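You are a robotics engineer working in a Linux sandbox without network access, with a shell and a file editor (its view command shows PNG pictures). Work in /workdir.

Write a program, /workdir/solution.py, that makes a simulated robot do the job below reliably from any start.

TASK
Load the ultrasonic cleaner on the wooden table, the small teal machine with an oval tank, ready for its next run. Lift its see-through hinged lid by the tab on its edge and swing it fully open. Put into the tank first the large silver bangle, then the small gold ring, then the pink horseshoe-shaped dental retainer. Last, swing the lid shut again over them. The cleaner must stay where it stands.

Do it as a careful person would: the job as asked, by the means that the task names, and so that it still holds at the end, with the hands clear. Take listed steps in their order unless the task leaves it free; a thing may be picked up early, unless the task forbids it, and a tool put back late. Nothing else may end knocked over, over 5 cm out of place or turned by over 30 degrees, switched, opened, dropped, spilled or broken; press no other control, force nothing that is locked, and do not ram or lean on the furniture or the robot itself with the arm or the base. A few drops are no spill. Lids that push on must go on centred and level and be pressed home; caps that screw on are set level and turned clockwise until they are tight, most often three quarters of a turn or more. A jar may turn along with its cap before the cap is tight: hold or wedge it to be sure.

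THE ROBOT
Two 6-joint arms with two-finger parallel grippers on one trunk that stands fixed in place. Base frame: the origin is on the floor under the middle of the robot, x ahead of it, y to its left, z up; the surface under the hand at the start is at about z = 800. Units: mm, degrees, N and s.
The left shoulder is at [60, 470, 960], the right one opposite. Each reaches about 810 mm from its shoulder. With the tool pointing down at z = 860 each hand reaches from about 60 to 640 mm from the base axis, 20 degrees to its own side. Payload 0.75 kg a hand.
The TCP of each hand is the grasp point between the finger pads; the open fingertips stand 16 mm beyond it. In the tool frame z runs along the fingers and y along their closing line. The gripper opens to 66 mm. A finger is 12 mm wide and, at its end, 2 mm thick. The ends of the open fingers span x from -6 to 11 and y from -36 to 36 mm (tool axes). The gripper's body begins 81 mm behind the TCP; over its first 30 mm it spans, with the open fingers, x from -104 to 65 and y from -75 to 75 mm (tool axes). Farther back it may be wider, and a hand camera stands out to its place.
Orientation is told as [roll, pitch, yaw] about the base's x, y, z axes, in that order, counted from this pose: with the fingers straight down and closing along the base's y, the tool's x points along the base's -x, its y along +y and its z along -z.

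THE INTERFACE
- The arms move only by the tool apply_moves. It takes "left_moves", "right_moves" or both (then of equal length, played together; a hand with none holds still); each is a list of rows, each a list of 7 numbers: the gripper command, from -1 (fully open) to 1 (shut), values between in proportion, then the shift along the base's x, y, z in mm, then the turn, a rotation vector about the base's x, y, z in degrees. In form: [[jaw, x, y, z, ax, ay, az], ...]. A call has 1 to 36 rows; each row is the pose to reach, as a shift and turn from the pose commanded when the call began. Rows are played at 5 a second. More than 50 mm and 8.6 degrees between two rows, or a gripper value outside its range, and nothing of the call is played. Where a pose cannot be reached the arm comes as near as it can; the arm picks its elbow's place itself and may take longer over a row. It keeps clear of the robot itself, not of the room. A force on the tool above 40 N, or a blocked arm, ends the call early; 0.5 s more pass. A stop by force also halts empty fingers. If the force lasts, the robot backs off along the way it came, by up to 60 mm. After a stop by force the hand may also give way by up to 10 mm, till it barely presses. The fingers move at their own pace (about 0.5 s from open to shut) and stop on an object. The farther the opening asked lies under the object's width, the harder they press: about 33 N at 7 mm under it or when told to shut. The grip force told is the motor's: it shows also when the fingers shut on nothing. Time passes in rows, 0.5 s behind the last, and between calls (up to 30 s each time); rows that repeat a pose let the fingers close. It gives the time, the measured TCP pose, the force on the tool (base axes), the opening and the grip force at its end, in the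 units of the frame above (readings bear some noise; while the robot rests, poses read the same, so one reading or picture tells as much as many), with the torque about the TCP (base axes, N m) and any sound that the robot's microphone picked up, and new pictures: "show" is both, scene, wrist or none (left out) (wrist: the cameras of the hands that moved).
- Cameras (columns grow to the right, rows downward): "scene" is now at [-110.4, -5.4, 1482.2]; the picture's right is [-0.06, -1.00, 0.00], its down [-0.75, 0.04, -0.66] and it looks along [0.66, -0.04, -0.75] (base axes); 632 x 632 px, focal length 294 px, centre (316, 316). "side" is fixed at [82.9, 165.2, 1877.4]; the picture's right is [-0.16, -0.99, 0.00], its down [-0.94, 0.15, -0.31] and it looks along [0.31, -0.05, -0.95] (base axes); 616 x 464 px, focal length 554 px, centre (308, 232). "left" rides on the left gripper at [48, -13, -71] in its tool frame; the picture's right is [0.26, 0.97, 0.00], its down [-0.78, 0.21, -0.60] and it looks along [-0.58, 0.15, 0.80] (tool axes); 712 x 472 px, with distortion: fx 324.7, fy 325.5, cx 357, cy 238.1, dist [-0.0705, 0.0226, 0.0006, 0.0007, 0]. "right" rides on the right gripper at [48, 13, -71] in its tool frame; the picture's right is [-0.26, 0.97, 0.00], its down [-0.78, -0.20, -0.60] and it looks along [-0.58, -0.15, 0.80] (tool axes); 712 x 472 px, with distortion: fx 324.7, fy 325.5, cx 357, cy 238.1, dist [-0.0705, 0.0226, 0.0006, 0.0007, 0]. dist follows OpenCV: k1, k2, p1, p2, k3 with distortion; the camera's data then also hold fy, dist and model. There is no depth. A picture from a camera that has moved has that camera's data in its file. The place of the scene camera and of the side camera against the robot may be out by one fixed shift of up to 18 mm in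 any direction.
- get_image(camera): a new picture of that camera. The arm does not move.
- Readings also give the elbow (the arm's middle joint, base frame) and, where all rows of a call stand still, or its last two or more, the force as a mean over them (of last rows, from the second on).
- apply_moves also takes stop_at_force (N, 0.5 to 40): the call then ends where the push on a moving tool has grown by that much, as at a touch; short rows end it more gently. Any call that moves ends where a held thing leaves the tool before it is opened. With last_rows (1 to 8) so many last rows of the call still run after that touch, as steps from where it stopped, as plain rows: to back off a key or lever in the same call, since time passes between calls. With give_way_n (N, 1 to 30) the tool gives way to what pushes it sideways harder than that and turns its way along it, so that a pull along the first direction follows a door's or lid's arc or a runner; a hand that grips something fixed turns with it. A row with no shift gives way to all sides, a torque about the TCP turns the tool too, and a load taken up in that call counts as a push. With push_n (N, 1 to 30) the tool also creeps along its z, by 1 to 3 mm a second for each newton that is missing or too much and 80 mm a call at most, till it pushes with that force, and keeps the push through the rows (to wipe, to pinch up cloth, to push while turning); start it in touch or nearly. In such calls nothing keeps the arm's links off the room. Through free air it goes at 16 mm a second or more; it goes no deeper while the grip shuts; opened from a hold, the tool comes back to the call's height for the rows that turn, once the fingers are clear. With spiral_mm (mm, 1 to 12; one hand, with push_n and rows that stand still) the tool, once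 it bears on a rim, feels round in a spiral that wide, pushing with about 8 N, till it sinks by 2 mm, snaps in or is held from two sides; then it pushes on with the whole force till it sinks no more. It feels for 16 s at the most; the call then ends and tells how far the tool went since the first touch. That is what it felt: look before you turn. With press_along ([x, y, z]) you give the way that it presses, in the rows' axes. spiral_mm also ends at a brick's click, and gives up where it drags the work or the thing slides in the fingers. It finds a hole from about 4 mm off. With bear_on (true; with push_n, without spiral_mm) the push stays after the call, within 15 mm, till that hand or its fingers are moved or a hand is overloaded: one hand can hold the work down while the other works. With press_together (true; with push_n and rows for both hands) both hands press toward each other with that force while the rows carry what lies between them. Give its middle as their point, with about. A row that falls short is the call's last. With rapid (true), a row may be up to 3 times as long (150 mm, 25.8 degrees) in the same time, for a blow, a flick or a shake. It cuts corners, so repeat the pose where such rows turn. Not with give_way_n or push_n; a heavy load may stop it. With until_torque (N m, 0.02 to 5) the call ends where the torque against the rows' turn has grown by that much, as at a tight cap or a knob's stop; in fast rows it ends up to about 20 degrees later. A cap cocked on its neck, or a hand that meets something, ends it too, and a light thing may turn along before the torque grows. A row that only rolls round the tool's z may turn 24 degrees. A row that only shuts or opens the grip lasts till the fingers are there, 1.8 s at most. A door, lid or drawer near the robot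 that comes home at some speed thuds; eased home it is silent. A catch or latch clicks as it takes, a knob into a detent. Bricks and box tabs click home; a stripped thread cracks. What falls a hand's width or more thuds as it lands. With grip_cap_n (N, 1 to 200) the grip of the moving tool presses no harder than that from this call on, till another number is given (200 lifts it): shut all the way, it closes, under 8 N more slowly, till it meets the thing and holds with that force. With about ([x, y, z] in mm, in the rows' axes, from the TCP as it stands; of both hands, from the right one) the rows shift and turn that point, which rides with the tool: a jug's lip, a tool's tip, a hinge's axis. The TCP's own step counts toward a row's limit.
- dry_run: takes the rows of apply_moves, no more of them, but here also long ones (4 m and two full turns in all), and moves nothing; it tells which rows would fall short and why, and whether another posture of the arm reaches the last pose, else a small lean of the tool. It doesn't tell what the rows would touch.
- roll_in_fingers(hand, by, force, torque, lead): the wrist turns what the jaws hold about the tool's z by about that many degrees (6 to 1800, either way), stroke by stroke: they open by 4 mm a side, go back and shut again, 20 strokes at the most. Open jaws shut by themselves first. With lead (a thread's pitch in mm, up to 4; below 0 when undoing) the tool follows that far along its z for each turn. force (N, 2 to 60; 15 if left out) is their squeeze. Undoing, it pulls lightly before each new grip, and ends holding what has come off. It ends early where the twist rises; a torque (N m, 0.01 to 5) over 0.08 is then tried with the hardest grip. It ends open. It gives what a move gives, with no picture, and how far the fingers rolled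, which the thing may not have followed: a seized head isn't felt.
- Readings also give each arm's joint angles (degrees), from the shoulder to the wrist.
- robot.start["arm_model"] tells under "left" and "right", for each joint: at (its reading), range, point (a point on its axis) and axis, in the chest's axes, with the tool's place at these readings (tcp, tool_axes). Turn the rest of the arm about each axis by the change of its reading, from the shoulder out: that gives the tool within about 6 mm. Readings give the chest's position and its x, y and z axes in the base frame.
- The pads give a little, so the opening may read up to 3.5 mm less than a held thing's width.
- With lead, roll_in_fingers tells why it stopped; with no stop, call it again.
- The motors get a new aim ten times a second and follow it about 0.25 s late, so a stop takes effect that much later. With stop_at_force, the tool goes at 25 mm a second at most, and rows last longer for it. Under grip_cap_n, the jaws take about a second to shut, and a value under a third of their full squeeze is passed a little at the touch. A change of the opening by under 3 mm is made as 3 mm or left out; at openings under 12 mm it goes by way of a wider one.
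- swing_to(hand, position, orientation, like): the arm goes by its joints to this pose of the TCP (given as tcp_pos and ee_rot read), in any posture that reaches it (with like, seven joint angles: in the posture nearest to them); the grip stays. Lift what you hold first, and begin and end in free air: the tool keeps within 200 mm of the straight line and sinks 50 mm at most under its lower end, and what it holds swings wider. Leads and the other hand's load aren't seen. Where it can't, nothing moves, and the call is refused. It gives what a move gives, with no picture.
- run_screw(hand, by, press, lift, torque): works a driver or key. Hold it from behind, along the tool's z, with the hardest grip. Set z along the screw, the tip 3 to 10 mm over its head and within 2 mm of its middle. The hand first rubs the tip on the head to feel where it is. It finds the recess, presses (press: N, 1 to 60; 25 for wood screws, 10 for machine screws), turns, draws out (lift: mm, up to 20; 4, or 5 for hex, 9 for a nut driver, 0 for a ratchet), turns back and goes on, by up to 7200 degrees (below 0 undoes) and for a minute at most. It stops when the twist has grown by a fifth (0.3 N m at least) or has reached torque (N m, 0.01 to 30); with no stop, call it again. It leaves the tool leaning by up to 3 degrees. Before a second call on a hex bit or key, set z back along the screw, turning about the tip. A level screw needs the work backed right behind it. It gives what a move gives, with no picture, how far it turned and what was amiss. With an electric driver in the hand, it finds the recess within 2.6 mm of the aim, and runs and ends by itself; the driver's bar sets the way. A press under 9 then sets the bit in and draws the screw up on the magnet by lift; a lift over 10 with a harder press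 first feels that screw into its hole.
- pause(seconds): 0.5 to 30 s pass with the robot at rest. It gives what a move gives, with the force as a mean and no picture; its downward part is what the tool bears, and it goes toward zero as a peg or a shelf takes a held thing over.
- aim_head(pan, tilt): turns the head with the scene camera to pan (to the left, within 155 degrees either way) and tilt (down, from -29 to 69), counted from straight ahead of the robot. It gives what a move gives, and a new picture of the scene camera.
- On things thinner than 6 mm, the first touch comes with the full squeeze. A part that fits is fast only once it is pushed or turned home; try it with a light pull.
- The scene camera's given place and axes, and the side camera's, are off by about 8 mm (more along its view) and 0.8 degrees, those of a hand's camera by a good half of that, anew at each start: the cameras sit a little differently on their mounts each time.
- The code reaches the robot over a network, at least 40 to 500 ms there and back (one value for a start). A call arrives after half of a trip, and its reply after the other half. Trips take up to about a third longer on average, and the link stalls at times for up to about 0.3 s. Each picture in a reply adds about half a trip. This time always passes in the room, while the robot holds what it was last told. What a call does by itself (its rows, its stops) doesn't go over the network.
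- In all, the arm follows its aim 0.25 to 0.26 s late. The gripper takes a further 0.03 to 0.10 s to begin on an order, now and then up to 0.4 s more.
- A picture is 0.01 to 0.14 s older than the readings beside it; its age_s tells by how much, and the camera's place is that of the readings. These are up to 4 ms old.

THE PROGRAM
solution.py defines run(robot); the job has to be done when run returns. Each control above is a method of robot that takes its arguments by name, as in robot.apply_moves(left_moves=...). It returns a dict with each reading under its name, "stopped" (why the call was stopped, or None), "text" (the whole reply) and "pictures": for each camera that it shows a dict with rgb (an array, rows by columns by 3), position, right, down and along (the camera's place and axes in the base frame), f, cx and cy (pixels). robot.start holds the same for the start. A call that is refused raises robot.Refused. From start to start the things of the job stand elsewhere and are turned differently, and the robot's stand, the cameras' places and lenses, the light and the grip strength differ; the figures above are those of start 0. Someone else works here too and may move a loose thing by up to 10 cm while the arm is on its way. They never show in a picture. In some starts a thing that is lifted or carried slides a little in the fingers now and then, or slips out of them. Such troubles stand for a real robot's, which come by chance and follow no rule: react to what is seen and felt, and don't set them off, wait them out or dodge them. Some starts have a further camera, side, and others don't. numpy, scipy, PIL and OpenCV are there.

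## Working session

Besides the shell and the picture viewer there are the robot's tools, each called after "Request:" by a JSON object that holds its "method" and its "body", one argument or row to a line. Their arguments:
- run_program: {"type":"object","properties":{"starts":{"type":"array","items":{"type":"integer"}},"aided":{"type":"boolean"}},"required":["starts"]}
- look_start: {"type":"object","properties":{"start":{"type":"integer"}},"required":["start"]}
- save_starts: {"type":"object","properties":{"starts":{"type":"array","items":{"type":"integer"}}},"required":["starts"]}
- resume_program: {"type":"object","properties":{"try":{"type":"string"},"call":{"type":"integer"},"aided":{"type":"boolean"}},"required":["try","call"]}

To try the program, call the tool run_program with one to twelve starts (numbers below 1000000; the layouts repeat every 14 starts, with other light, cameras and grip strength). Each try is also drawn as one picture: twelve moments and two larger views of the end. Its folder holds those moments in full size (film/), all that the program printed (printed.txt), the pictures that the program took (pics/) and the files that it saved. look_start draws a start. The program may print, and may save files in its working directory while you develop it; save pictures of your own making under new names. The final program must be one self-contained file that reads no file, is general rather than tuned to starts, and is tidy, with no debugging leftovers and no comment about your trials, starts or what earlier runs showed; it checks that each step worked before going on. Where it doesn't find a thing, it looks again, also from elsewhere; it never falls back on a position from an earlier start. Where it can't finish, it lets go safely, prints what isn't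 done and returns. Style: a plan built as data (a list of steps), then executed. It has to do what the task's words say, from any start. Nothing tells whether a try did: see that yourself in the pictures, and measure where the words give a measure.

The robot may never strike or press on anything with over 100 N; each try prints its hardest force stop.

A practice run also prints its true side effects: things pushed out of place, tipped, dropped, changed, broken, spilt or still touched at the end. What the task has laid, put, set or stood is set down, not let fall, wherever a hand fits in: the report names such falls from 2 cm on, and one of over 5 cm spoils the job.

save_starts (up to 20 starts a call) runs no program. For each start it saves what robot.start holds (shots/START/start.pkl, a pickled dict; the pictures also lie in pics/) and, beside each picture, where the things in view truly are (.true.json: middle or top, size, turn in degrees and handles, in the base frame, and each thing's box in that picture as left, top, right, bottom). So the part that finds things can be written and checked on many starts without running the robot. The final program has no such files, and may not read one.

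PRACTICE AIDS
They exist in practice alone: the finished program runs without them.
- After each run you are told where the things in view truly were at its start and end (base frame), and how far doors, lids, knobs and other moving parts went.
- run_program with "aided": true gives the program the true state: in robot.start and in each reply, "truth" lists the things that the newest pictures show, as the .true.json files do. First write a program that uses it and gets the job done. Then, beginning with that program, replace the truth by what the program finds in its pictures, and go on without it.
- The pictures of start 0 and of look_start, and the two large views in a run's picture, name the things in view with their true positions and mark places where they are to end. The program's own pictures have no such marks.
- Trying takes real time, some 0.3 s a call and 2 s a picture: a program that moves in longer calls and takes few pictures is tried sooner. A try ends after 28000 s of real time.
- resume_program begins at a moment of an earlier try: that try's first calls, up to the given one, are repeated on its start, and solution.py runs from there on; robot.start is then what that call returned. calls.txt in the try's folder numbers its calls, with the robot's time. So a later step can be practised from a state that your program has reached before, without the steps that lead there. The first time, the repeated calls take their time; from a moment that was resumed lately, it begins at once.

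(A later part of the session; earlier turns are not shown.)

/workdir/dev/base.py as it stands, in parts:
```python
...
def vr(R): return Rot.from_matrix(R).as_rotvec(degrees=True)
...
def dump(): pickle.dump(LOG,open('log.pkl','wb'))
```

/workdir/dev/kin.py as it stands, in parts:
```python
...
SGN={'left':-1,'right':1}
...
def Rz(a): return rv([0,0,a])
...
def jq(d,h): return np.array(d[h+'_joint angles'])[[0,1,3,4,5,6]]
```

View /workdir/v/z.png

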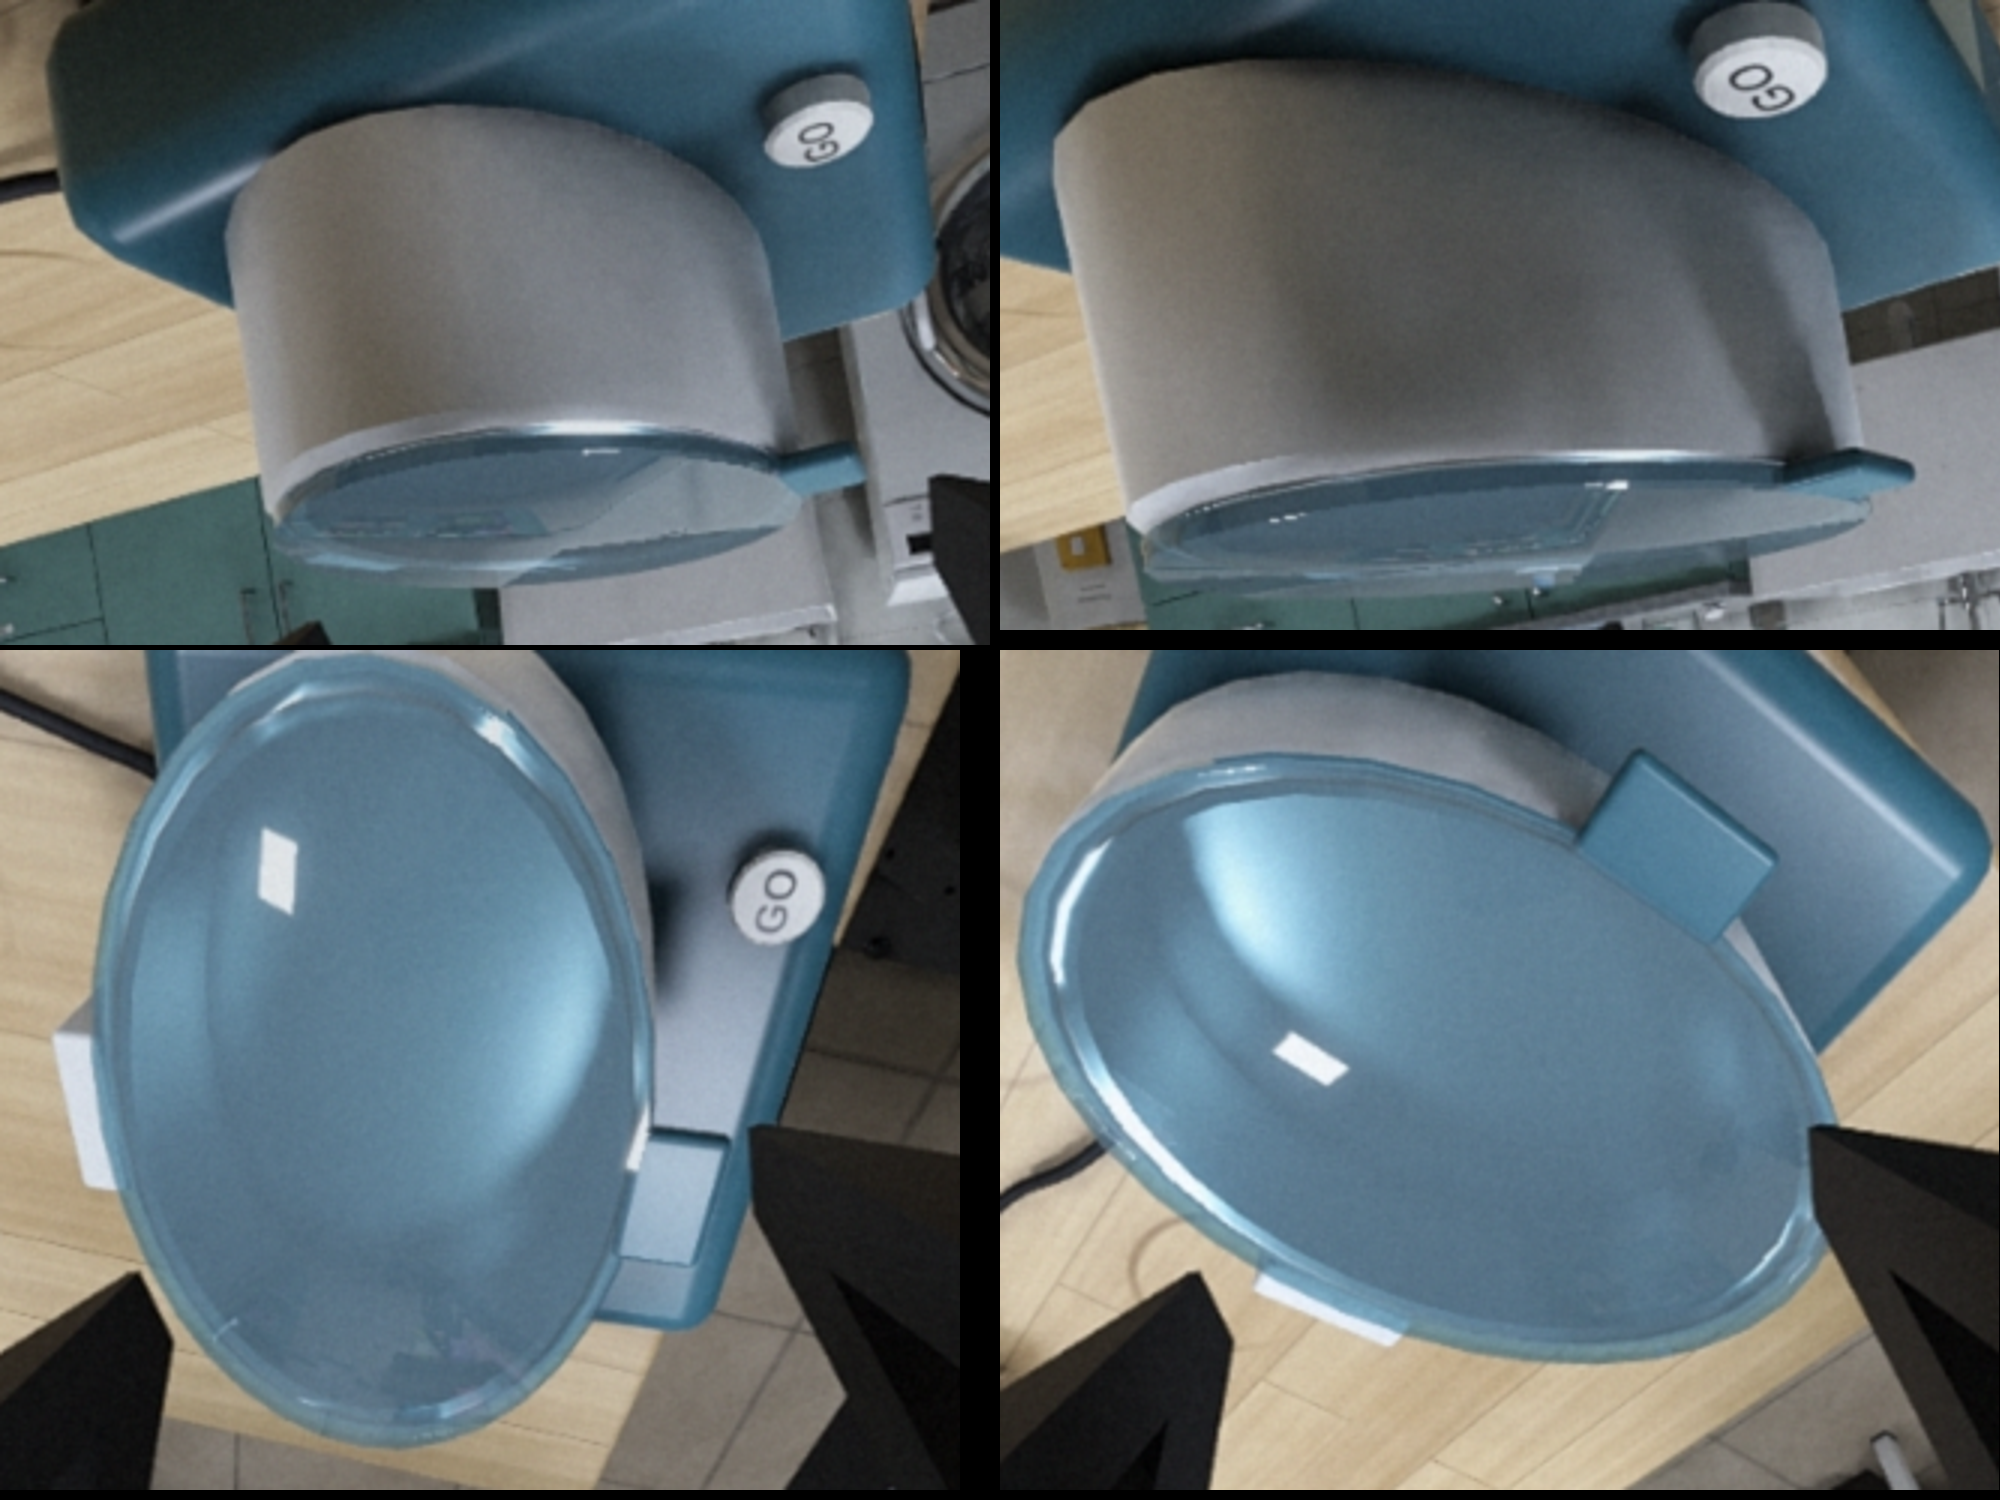

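```bash
cd /workdir; python3 -c "
from PIL import Image
import numpy as np
W=Image.new('RGB',(2136,1416))
for k,f in enumerate(['012_right.png','013_right.png','014_right.png','016_right.png']):
    import pickle
LG=pickle.load(open('runs/004_start12/log.pkl','rb'))
ims=[d['pictures']['right']['rgb'] for d in LG[1:] if d['hand']=='right' and d['tag'] in('v7','v8')]
for k,im in enumerate(ims):
    im=(255*(im/255.)**0.5).astype('u1')
    W.paste(Image.fromarray(im).resize((1068,708),Image.BICUBIC),((k%2)*1068,(k//2)*708))
W.save('v/z.png')
"
```

```text
(no output)
```

View /workdir/v/z.png

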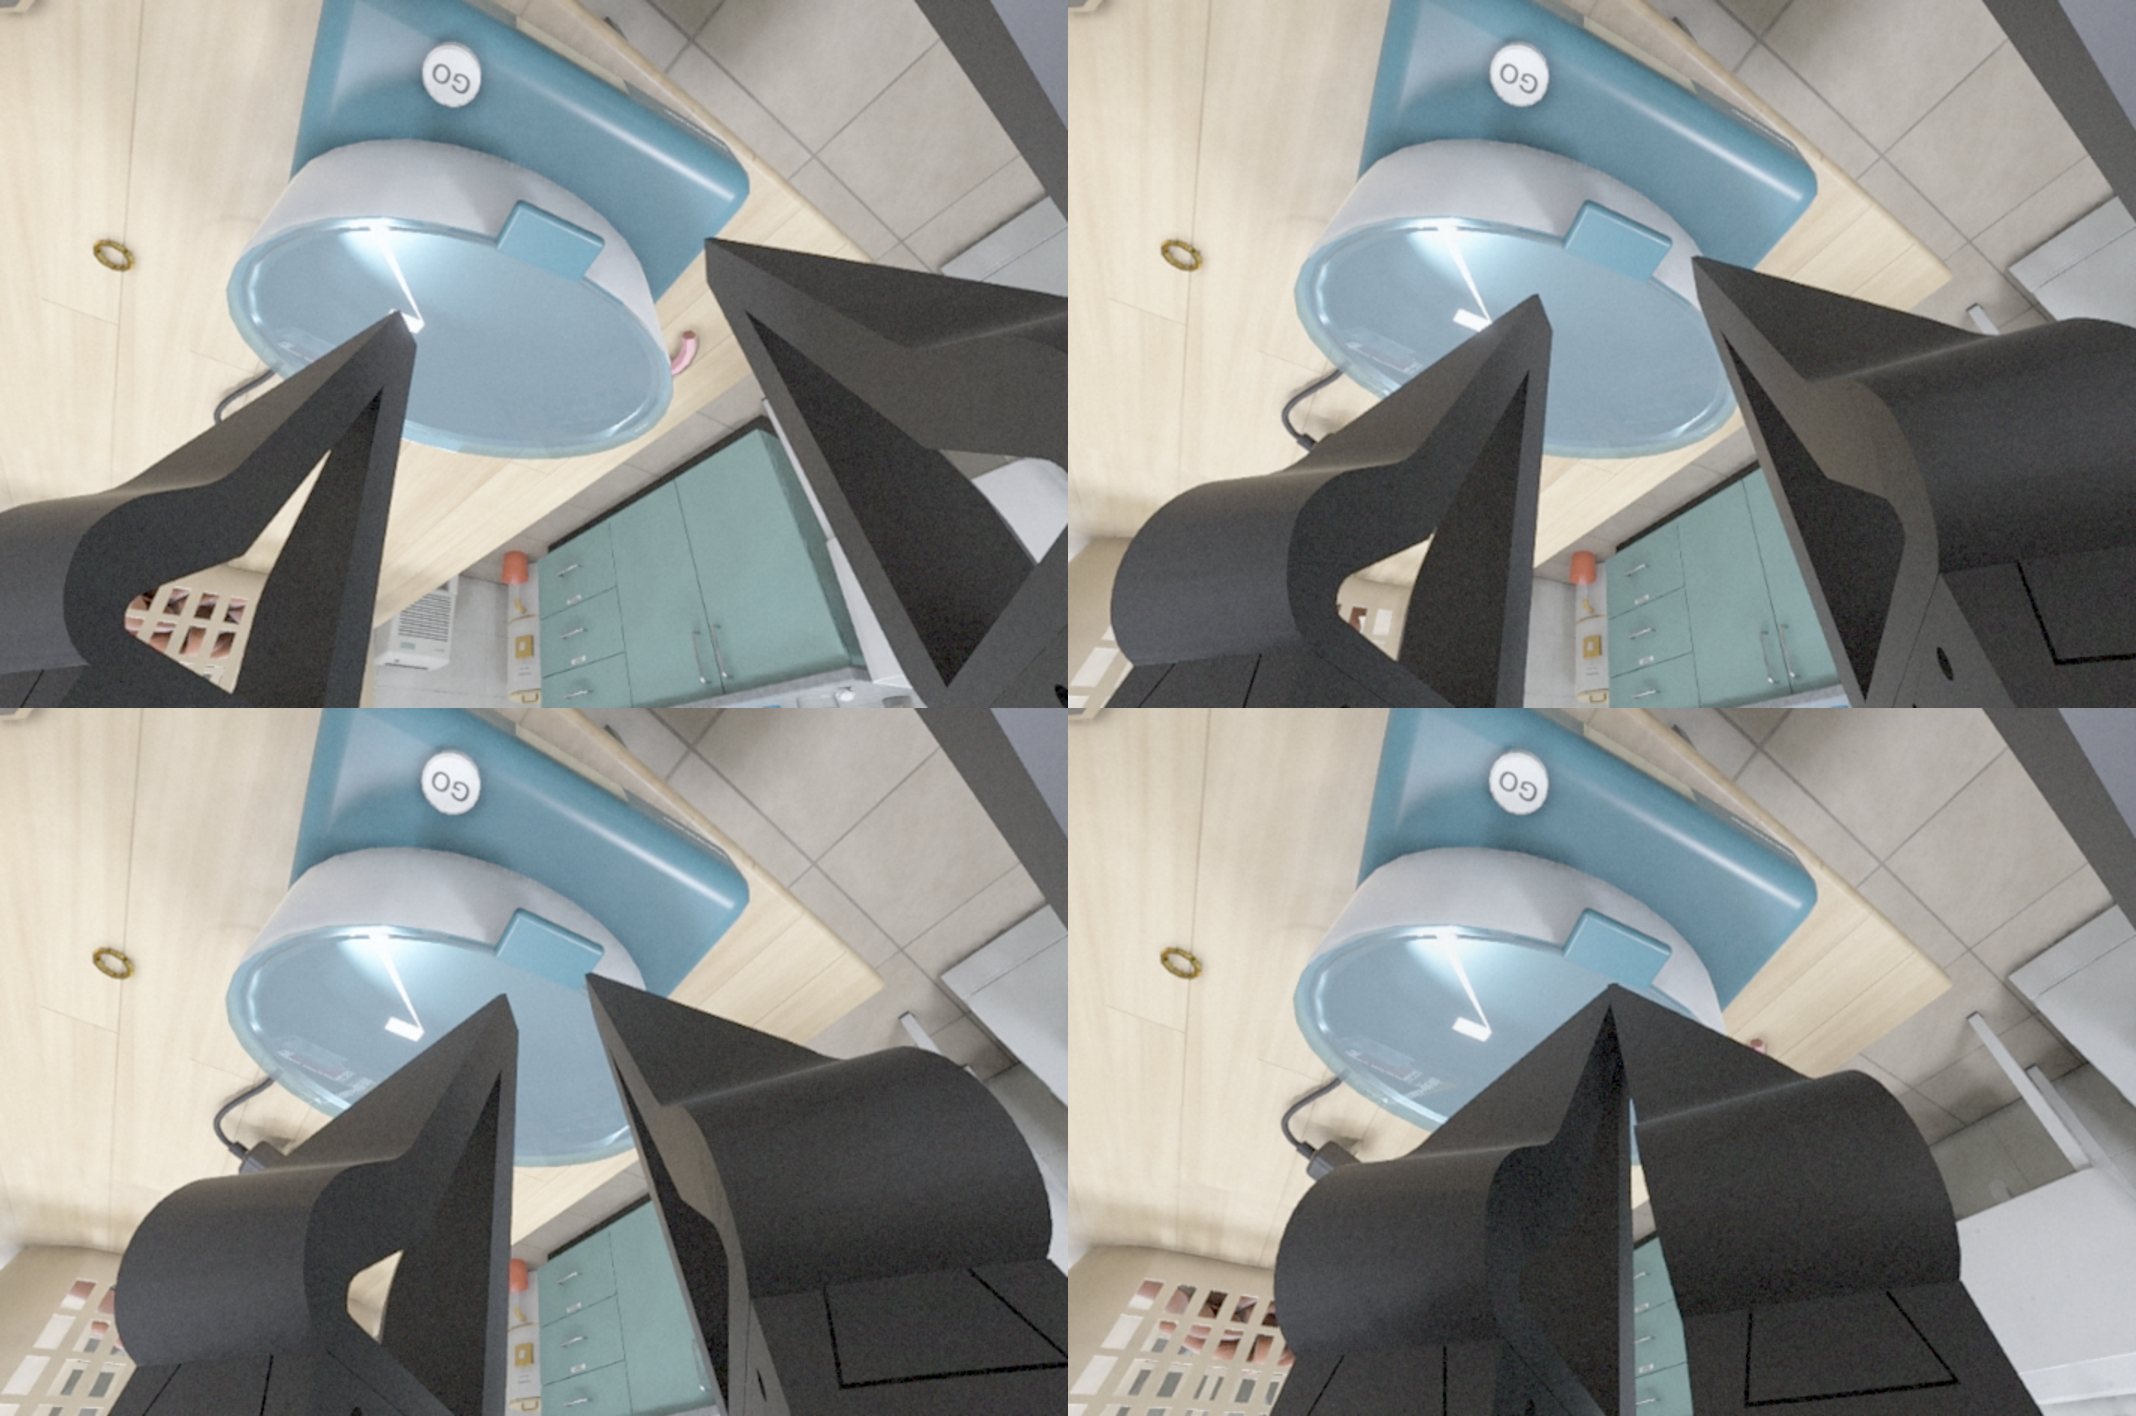

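```bash
cd /workdir; cat > dev/vis0.py <<'E'
from scipy.optimize import least_squares
def pose(R=np.eye(3),p=(0,0,0)):
    T=np.eye(4);T[:3,:3]=R;T[:3,3]=p;return T
inv=np.linalg.inv
def tf(T,P): return np.asarray(P)@T[:3,:3].T+T[:3,3]
def ortho(R):
    u,_,v=np.linalg.svd(R);return u@v
class View:
    def __init__(s,pic):
        rgb=pic['rgb'];s.f=np.array([pic['f'],pic.get('fy',pic['f'])]);s.c=np.array([pic['cx'],pic['cy']])
        if 'dist' in pic:
            K=np.array([[s.f[0],0,s.c[0]],[0,s.f[1],s.c[1]],[0,0,1]])
            mx,my=cv2.initUndistortRectifyMap(K,np.array(pic['dist'],float),None,K,rgb.shape[1::-1],cv2.CV_32FC1)
            rgb=cv2.remap(rgb,mx,my,cv2.INTER_CUBIC,borderMode=cv2.BORDER_REPLICATE)
        s.rgb=rgb;s.h,s.w=rgb.shape[:2]
        s.T=pose(ortho(np.array([pic['right'],pic['down'],pic['along']]).T),pic['position'])
        x=cv2.GaussianBlur(rgb.astype(np.float32),(0,0),0.8)
        s.x=x
        s.lum=x.mean(2)
        s.blue=np.log((x[...,2]+25)/(x[...,0]+25))
    def px(s,P): return P[...,:2]/np.maximum(P[...,2:],5)*s.f+s.c
    def ray(s,uv):
        uv=np.asarray(uv,float);return np.concatenate([(uv-s.c)/s.f,np.ones(uv.shape[:-1]+(1,))],-1)
def oval(a,b,y,z,n=48,x=0):
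    t=np.arange(n)*2*np.pi/n
    return np.stack([x+a*np.cos(t),y+b*np.sin(t),np.full(n,float(z))],1)
def rbox(lo,hi,r):
    lo=np.array(lo,float);hi=np.array(hi,float)
    a=np.radians([0,22.5,45,67.5,90]);d=np.array([[np.cos(u)*np.cos(v),np.sin(u)*np.cos(v),np.sin(v)] for u in a for v in a[:-1]]+[[0,0,1]])
    return np.concatenate([np.where(np.array(s)>0,hi-r,lo+r)+r*d*s for s in [(i,j,k) for i in(-1,1) for j in(-1,1) for k in(-1,1)]])
DIM=dict(bx=95,by0=-85,by1=85,bz0=2,bz1=57,br=9,ta=88,tb=59,ty=13,tz=110,la=90,lb=60,ly=13,lz=113,ld=120,tabx=15,taby0=-62,taby1=-44,tabz0=113,tabz1=117,hx=22,hy1=85,hz0=85,hz1=116,btr=11,btx=45,bty=-64,btz=62)
def parts(D):
    g=type('g',(),D)
    return dict(
     base=rbox([-g.bx,g.by0,g.bz0],[g.bx,g.by1,g.bz1],g.br),
     button=np.concatenate([oval(g.btr,g.btr,g.bty,z,16,g.btx) for z in (g.bz1,g.btz)]),
     hinge=rbox([-g.hx,70,g.hz0],[g.hx,g.hy1,g.hz1],1),
     tank=np.concatenate([oval(g.ta,g.tb,g.ty,z) for z in (g.bz1,g.tz)]),
     lid=np.concatenate([oval(g.la*k,g.lb*k,g.ly,g.lz+(g.ld-g.lz)*(1-k*k)) for k in (1,.8,.5,.2)]),
     tab=rbox([-g.tabx,g.taby0,g.tabz0],[g.tabx,g.taby1,g.tabz1],1))
RANK=dict(base=3,button=1,hinge=1,tank=1,lid=2,tab=3)
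def order(cam):
    o=['base']
    back=[n for n,b in (('hinge',cam[1]<72),('button',(cam[:2]-[45,-64])@[.35,-.93]<-15)) if b]
    return o+back+['tank']+[n for n in('hinge','button') if n not in back]+['lid','tab']
def outline(v,T,P,step=4):
    names=order(inv(T)[:3,3]);lab=np.zeros((v.h,v.w),np.uint8);hull={}
    for k,n in enumerate(names):
        uv=v.px(tf(T,P[n]));idx=cv2.convexHull(uv.astype(np.float32),returnPoints=False)[:,0]
        hull[n]=(uv,idx);cv2.fillConvexPoly(lab,np.round(uv[idx]*8).astype(np.int32),k+1,shift=3)
    rank=np.array([0]+[RANK[n] for n in names]);out=[]
    for k,n in enumerate(names):
        uv,idx=hull[n];nx=np.roll(idx,-1);e=uv[nx]-uv[idx];ln=np.linalg.norm(e,axis=1)+1e-9;cs=np.r_[0,np.cumsum(ln)]
        sp=np.arange(step/2,min(cs[-1],8000),step if n not in('tab','button') else step/2);seg=np.searchsorted(cs,sp)-1;fr=(sp-cs[seg])/ln[seg]
        p=uv[idx][seg]+e[seg]*fr[:,None];nn=np.stack([e[seg,1],-e[seg,0]],1)/ln[seg,None]
        ok=(p>5).all(1)&(p<[v.w-6,v.h-6]).all(1)
        p,nn,seg,fr=p[ok],nn[ok],seg[ok],fr[ok]
        at=lambda q:lab[np.round(q[:,1]).astype(int),np.round(q[:,0]).astype(int)]
        a,b=at(p-2*nn),at(p+2*nn);ok=(a==k+1)&(b<k+1)
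        z=tf(T,P[n])[:,2];z0,z1=z[idx[seg]],z[nx[seg]];fr3=fr*z0/(fr*z0+(1-fr)*z1)
        out.append(dict(name=n,i=idx[seg][ok],j=nx[seg][ok],fr=fr3[ok],p=p[ok],n=nn[ok],sign=np.sign(RANK[n]-rank[b[ok]]),b=b[ok]))
    return out,lab,names
def pts(P,o): return P[o['name']][o['i']]*(1-o['fr'][:,None])+P[o['name']][o['j']]*o['fr'][:,None]
def darkmask(v):
    m=(v.x.max(2)<60)&(np.abs(v.blue)<0.25)
    m=cv2.morphologyEx(m.astype(np.uint8),cv2.MORPH_OPEN,np.ones((3,3)))
    return cv2.dilate(m,np.ones((9,9)))>0
def search(v,p,n,sign,L,hide):
    s=np.arange(-L-1,L+1.01,0.5);q=(p[:,None]+s[None,:,None]*n[:,None]).astype(np.float32)
    g=lambda im:cv2.remap(im,q[...,0],q[...,1],cv2.INTER_LINEAR,borderMode=cv2.BORDER_REPLICATE)
    b,l=g(v.blue),g(v.lum);db=b[:,:-4]-b[:,4:];dl=np.abs(l[:,:-4]-l[:,4:])/(l[:,2:-2]+60);s=s[2:-2]
    sg=sign[:,None]
    sc=np.where(sg!=0,np.clip(db*sg,-1,1)+0.5*dl*(db*sg>0),0.6*(np.abs(db)+dl))
    sc=sc*(g(hide.astype(np.float32))[:,2:-2]<.5)
    k=np.argmax(np.sqrt(np.maximum(sc,0))*np.exp(-0.5*(s/L)**2)*np.c_[np.zeros(len(p)),(sc[:,1:-1]>=sc[:,:-2])&(sc[:,1:-1]>=sc[:,2:]),np.zeros(len(p))],1);k=np.clip(k,1,len(s)-2);r=np.arange(len(p))
    a,b0,c=sc[r,k-1],sc[r,k],sc[r,k+1];off=s[k]+0.5*np.clip(0.5*(a-c)/np.minimum(a-2*b0+c,-1e-6),-.5,.5)
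    w=np.clip((b0-0.03)/0.1,0,1)*(~hide[np.round(p[:,1]).astype(int),np.round(p[:,0]).astype(int)])*(a>0)*(c>0)
    return off,w
def delta(x,c): return pose(Rot.from_rotvec(x[3:]/100).as_matrix(),x[:3]+c-Rot.from_rotvec(x[3:]/100).apply(c))
def fit(v,T,P,ranges=(24,24,16,12,8,6,4,3,3)):
    hide=darkmask(v)
    for L in ranges:
        O,_,_=outline(v,T,P);X=np.concatenate([pts(P,o) for o in O]);p,n,sg=[np.concatenate([o[k] for o in O]) for k in('p','n','sign')]
        off,w=search(v,p,n,sg,L,hide);q=p+off[:,None]*n;C=tf(T,X);c=C.mean(0)
        f=lambda x:np.r_[w*((v.px(tf(delta(x,c),C))-q)*n).sum(1),x*0.01*L]
        x=least_squares(f,np.zeros(6),loss='cauchy',f_scale=L/5,max_nfev=10).x;T=delta(x,c)@T
    return T,((np.abs(off)<1)&(w>.3)).sum()/max(1,(w>.3).sum())
def shift(v,T,P):
    _,lab,names=outline(v,T,P);t=np.array([0]+[RANK[n] for n in names],np.float32)[lab]
    t=cv2.resize(t-0.8,None,fx=.25,fy=.25,interpolation=cv2.INTER_AREA);near=cv2.dilate((t>-.7).astype(np.uint8),np.ones((15,15)));t=t*near
    t=np.where(near>0,t-t[near>0].mean(),0).astype(np.float32)
    b=np.where(darkmask(v),0,np.clip(v.blue,-.3,.4)).astype(np.float32);b=cv2.resize(b,None,fx=.25,fy=.25,interpolation=cv2.INTER_AREA)
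    r=cv2.matchTemplate(cv2.copyMakeBorder(b,16,16,16,16,cv2.BORDER_CONSTANT,value=0),t,cv2.TM_CCORR);_,_,_,m=cv2.minMaxLoc(r);d=(np.array(m)-16)*4/v.f
    return pose(Rot.from_rotvec([-d[1],d[0],0]).as_matrix())@T
def draw(v,T,P,s=2):
    im=cv2.resize(v.rgb,None,fx=s,fy=s,interpolation=cv2.INTER_CUBIC)
    for o in outline(v,T,P)[0]:
        for p in o['p']: cv2.circle(im,tuple(np.round((p+.5)*s-.5).astype(int).tolist()),1,(255,0,0),-1)
    return im
E
cat > /tmp/a.py <<'E'
for f in('base','kin','vis0'):exec(open(f'dev/{f}.py').read())
from PIL import Image
LG=pickle.load(open('runs/004_start12/log.pkl','rb'))
Tc=pose(Rz(-83.6),[366,15,800]);P=parts(DIM);V=[]
for d in LG[1:]:
    h=d['hand']
    if h in d['pictures'] and d['tag']!='v8' and not(h=='left' and len(V)>15):
        v=View(d['pictures'][h]);T=shift(v,inv(v.T)@Tc,P);T,q=fit(v,T,P);V.append([v,T,d]);print(h,d['tag'],round(q,2))
pickle.dump([(x[1],x[2]) for x in V],open('/tmp/V.pkl','wb'))
W=Image.new('RGB',(534*4,354*4))
for k,(v,T,d) in enumerate(V[:16]): W.paste(Image.fromarray(draw(v,T,P,1)).resize((534,354)),((k%4)*534,(k//4)*354))
W.save('v/z.png')
E
time python3 /tmp/a.py
```

```text
right v0 0.76
right v1 0.72
right v2 0.65
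right v3 0.71
right v4 0.65
right v5 0.6
right v6 0.7
right v7 0.67
right v0 0.78
left v0 0.69
left v1 0.68
left v2 0.76
left v3 0.69
left v4 0.8
left v5 0.61
left v6 0.61
real	0m5.046s
user	0m4.654s
sys	0m0.423s
```

View /workdir/v/z.png

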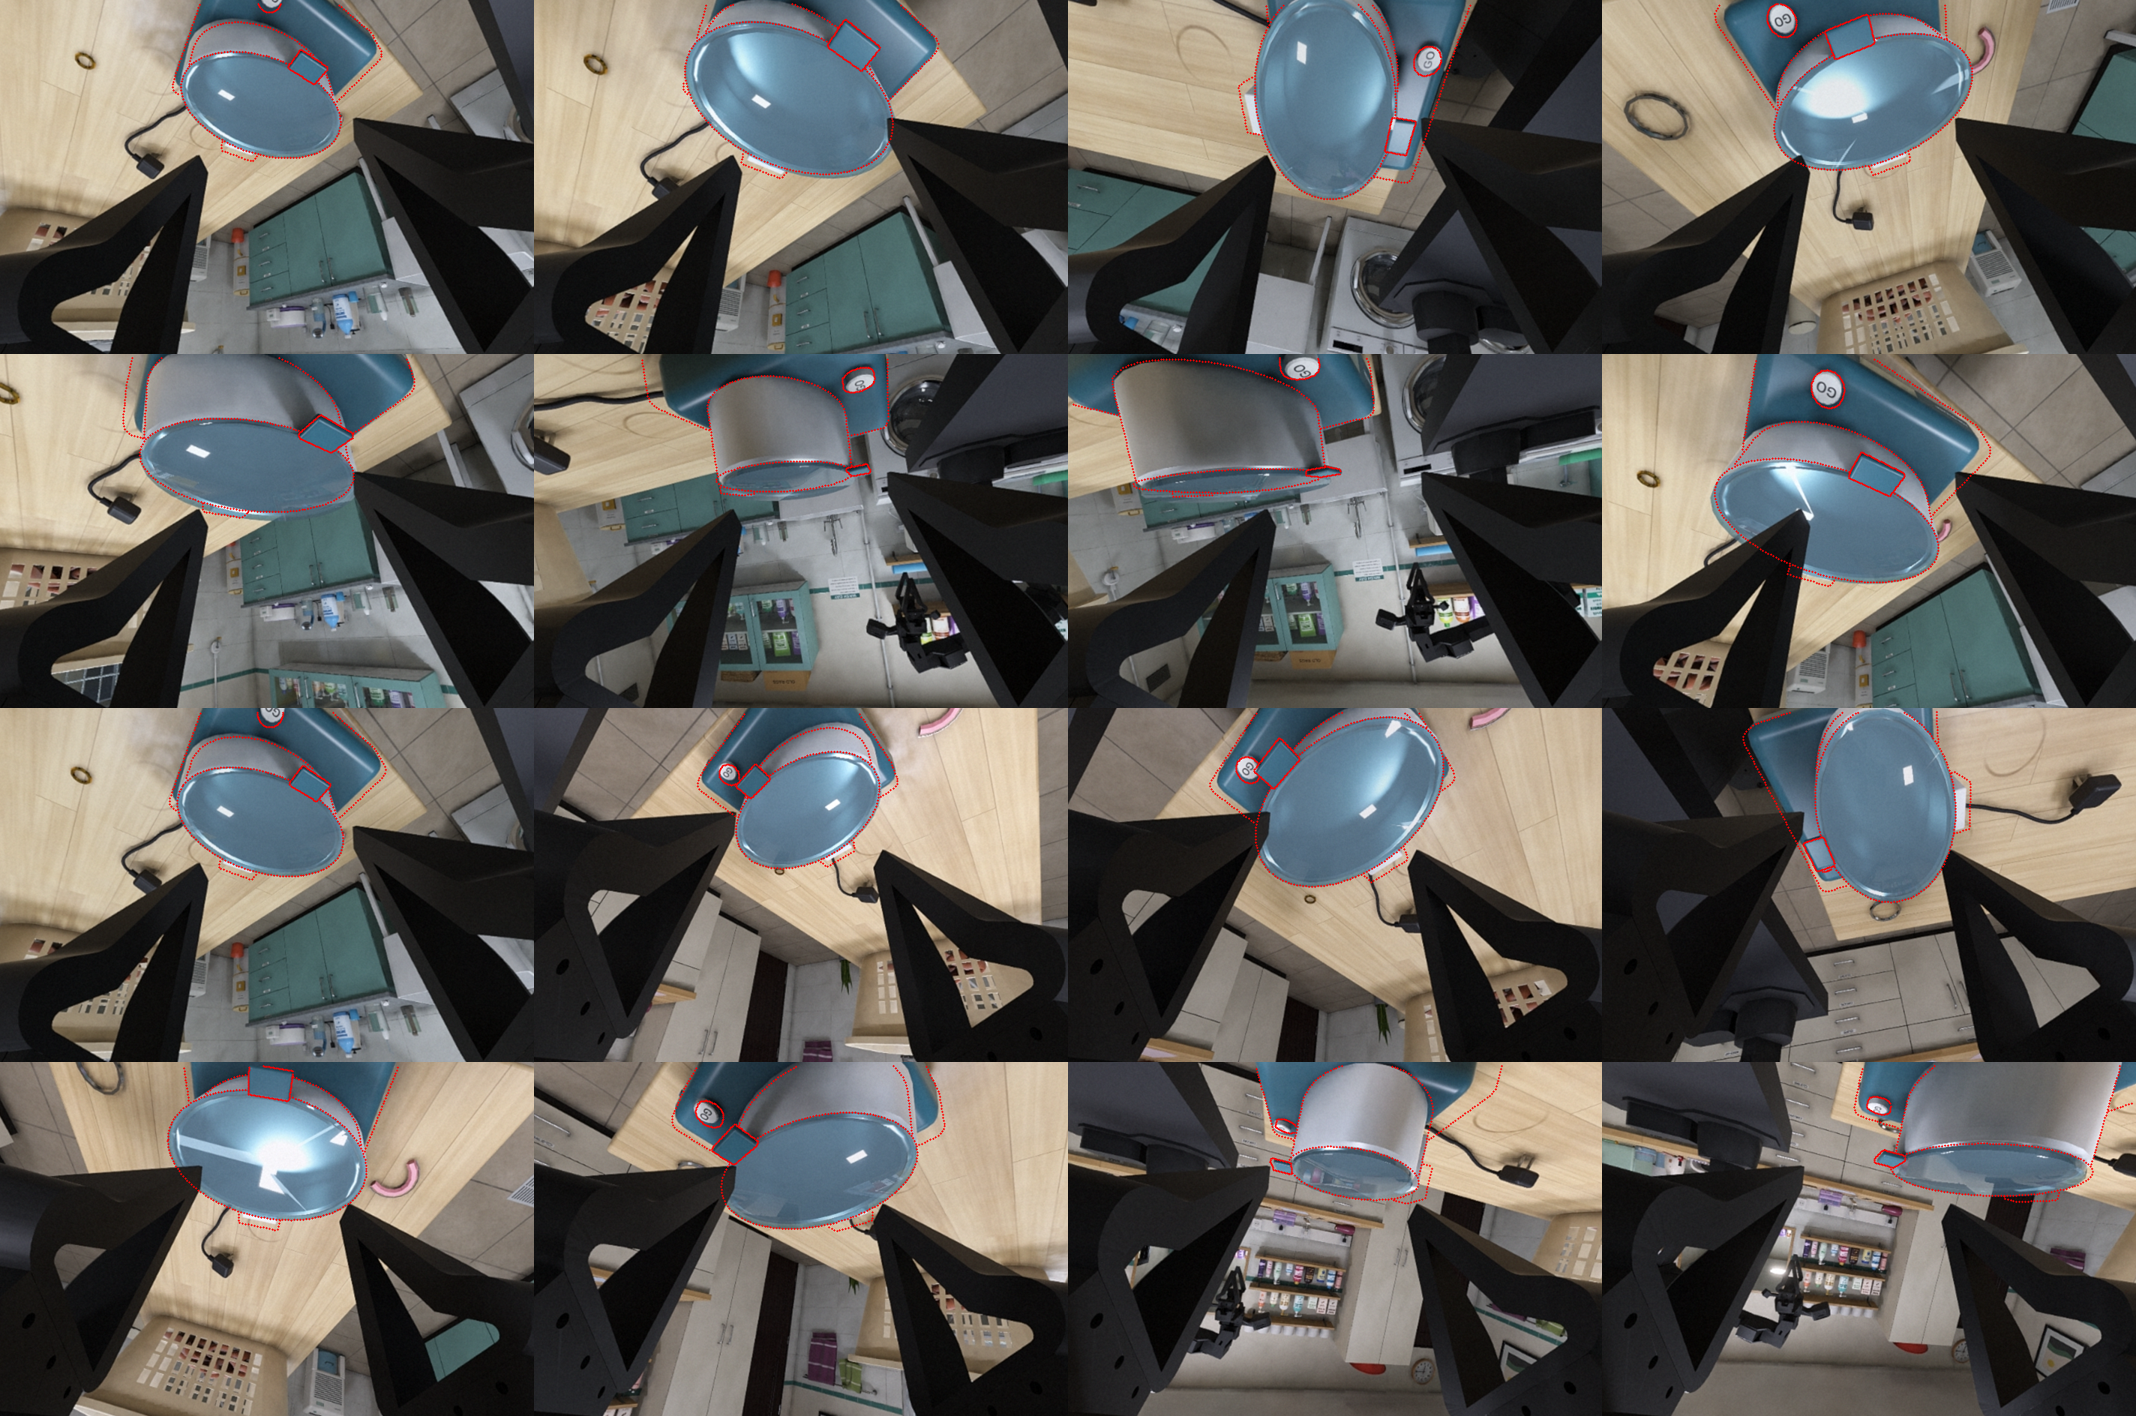

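```bash
cd /workdir; cat > dev/ba.py <<'E'
for f in('base','kin','vis0'):exec(open(f'dev/{f}.py').read())
from PIL import Image
import json
from scipy.sparse import lil_matrix
D=dict(DIM,by1=75,hy1=82,hz1=113)
P=parts(D)
V=[[View(d['pictures'][d['hand']]),T] for T,d in pickle.load(open('/tmp/V.pkl','rb'))]
for s,h in ((0,'right'),(4,'left'),(9,'left'),(9,'right'),(12,'right'),(13,'left'),(2,'left'),(11,'left'),(7,'left'),(10,'right'),(8,'left')):
    d=pickle.load(open(f'shots/{s}/start.pkl','rb'));t={x['name']:x for x in json.load(open(f'shots/{s}/pics/000_scene.true.json'))['things']}['ultrasonic cleaner']
    Tc=pose(Rz(t['yaw']),[*t['centre'][:2],800]);v=View(d['pictures'][h]);T,q=fit(v,shift(v,inv(v.T)@Tc,P),P);V.append([v,T])
free=[k for k in D if k not in('bx','btx','bty','btz','bz0','hz0')]
for L in (10,8,6,4,3,3,2.5):
    P=parts(D);S=[]
    for v,T in V:
        O,_,_=outline(v,T,P);p,n,sg=[np.concatenate([o[k] for o in O]) for k in('p','n','sign')]
        off,w=search(v,p,n,sg,L,darkmask(v));S.append((O,p+off[:,None]*n,n,w))
    for it in range(4):
        def res(D,k,T):
            O,q,n,w=S[k];X=np.concatenate([pts(D,o) for o in O]);return ((V[k][0].px(tf(T,X))-q)*n).sum(1)
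        P=parts(D);Pd=[parts(dict(D,**{k:D[k]+.05})) for k in free];N=len(free)+6*len(V);H=np.eye(N)*1e-2;g=np.zeros(N);rr=[]
        for k,(v,T) in enumerate(V):
            r=res(P,k,T);c=tf(T,[0,0,90]);J=np.zeros((len(r),N))
            for i,p_ in enumerate(Pd):J[:,i]=(res(p_,k,T)-r)/.05
            for i in range(6):J[:,len(free)+6*k+i]=(res(P,k,delta(np.eye(6)[i]*.05,c)@T)-r)/.05
            w=S[k][3]/(1+(r/(L/5))**2);H+=J.T@(J*w[:,None]);g+=J.T@(w*r);rr.append(r[S[k][3]>.5])
        x=-np.linalg.solve(H,g)
        for i,k in enumerate(free):D[k]+=x[i]
        for k in range(len(V)):V[k][1]=delta(x[len(free)+6*k:][:6],tf(V[k][1],[0,0,90]))@V[k][1]
    print(L,np.median(np.abs(np.concatenate(rr))))
print({k:round(float(x),1) for k,x in D.items()})
P=parts(D);pickle.dump(D,open('/tmp/D.pkl','wb'))
W=Image.new('RGB',(2100,1400))
for k,i in enumerate((2,5,6,7,14,16,17,18,21)):
    v,T=V[i];im=draw(v,T,P,2);c=v.px(tf(T,[0,0,85]))*2;W.paste(Image.fromarray(im).crop((c[0]-350,max(0,c[1]-233),c[0]+350,max(0,c[1]-233)+466)),((k%3)*700,(k//3)*466))
W.save('v/z.png')
Tc=pose(Rz(-83.6),[366,15,800])
for (v,T),(_,d) in zip(V,pickle.load(open('/tmp/V.pkl','rb'))):
    h=d['hand'];true=Tc@inv(T);E=true@inv(v.T);p=np.array(d[h+'_tcp_pos']);q=jq(d,h)
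    print(h,d['tag'],'q',q,'dcam',true[:3,3]-v.T[:3,3],'dtcp',tf(E,p)-p,'rot(arm frame)',Rz(-SGN[h]*q[0])@vr(E[:3,:3]))
E
time python3 dev/ba.py
```

```text
10 0.4635302158578885
8 0.39043961882975436
6 0.3658948502380527
4 0.3360426666671873
3 0.32058533686786134
3 0.3195461582524742
2.5 0.31067131908003864
{'bx': 95.0, 'by0': -84.0, 'by1': 81.4, 'bz0': 2.0, 'bz1': 54.6, 'br': 14.6, 'ta': 93.7, 'tb': 60.7, 'ty': 17.2, 'tz': 98.7, 'la': 92.5, 'lb': 60.0, 'ly': 17.3, 'lz': 114.1, 'ld': 112.9, 'tabx': 15.8, 'taby0': -56.7, 'taby1': -39.2, 'tabz0': 112.8, 'tabz1': 116.9, 'hx': 19.6, 'hy1': 88.2, 'hz0': 85.0, 'hz1': 108.5, 'btr': 10.1, 'btx': 45.0, 'bty': -64.0, 'btz': 62.0}
right v0 q [60.6 11.7 76.6 -2.9 72.6 11. ] dcam [ 0.7 -7.9  4. ] dtcp [-0.6 -6.5  3.9] rot(arm frame) [-2.2  0.8  3.3]
right v1 q [58.4 31.7 51.3 -0.8 87.2  8.4] dcam [-0.2 -7.5  3.9] dtcp [-1.  -6.1  4.2] rot(arm frame) [-1.9  0.4  3.5]
right v2 q [ 55.9  26.   61.1  -0.8  81.3 -54.3] dcam [ 8.9 -3.8  6.9] dtcp [ 6.7 -5.2  5.5] rot(arm frame) [-1.8  0.4  3.4]
right v3 q [61.  27.  56.4 -2.7 81.9 60.7] dcam [-6.8 -3.7  1.7] dtcp [-5.3 -2.   3.1] rot(arm frame) [-2.   0.6  3.2]
right v4 q [61.   9.4 98.6 -8.6 39.6 15.9] dcam [ 0.9 -8.   2.2] dtcp [-1.1 -6.2  1.5] rot(arm frame) [-2.6  1.4  3.2]
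right v5 q [  34.4    1.7  125.1   78.3   37.6 -106.1] dcam [  4.2 -10.    0.7] dtcp [ 0.9 -9.1 -1.5] rot(arm frame) [-3.6 -1.   2.3]
right v6 q [  46.1    1.7  130.5  101.3   30.6 -121.7] dcam [ 3.3 -9.3 -0.2] dtcp [-0.1 -8.2 -2.3] rot(arm frame) [-3.8 -0.4  2.2]
right v7 q [63.5 28.  65.2 -2.3 77.7 18.6] dcam [ 0.6 -7.5  3.3] dtcp [-0.5 -5.9  3.3] rot(arm frame) [-1.3  0.7  3.4]
right v0 q [60.5 13.6 76.1 -2.7 72.6 10.7] dcam [ 0.9 -7.7  4. ] dtcp [-0.3 -6.4  3.9] rot(arm frame) [-2.1  0.8  3.3]
left v0 q [57.8  5.8 84.  -1.8 71.   8.3] dcam [ 2.1  8.8 16.4] dtcp [-0.2  8.1 14.5] rot(arm frame) [ 0.5  1.8 -2.4]
left v1 q [56.2 24.3 62.6 -0.2 83.2  5.8] dcam [ 2.4  4.9 17.4] dtcp [ 0.4  5.2 15.6] rot(arm frame) [ 0.5  1.9 -2. ]
left v2 q [ 53.4  19.5  70.9   0.2  77.7 -56.6] dcam [ 5.1  8.  16.1] dtcp [ 2.4  9.8 14.2] rot(arm frame) [ 0.5  1.8 -1.9]
left v3 q [58.9 19.5 67.9 -2.4 77.5 59.2] dcam [ 1.   3.9 15.2] dtcp [ 0.6  3.4 14.9] rot(arm frame) [ 0.5  1.5 -2.1]
left v4 q [ 58.4   3.7 105.6  -6.6  38.1  12.1] dcam [ 0.3 10.6 13.1] dtcp [-1.9  9.7 10.6] rot(arm frame) [ 0.9  2.2 -2.2]
left v5 q [  28.4   -1.7  129.1   77.3   41.9 -109.4] dcam [-0.9 14.  14.3] dtcp [-3.8 13.1 12.1] rot(arm frame) [ 1.7  0.4 -2. ]
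left v6 q [  42.9   -1.6  133.7   99.4   33.2 -121.9] dcam [ 0.7 14.1 11.2] dtcp [-2.5 13.   9.9] rot(arm frame) [ 1.3  0.3 -2.2]
real	0m10.012s
user	0m13.244s
sys	0m0.362s
```

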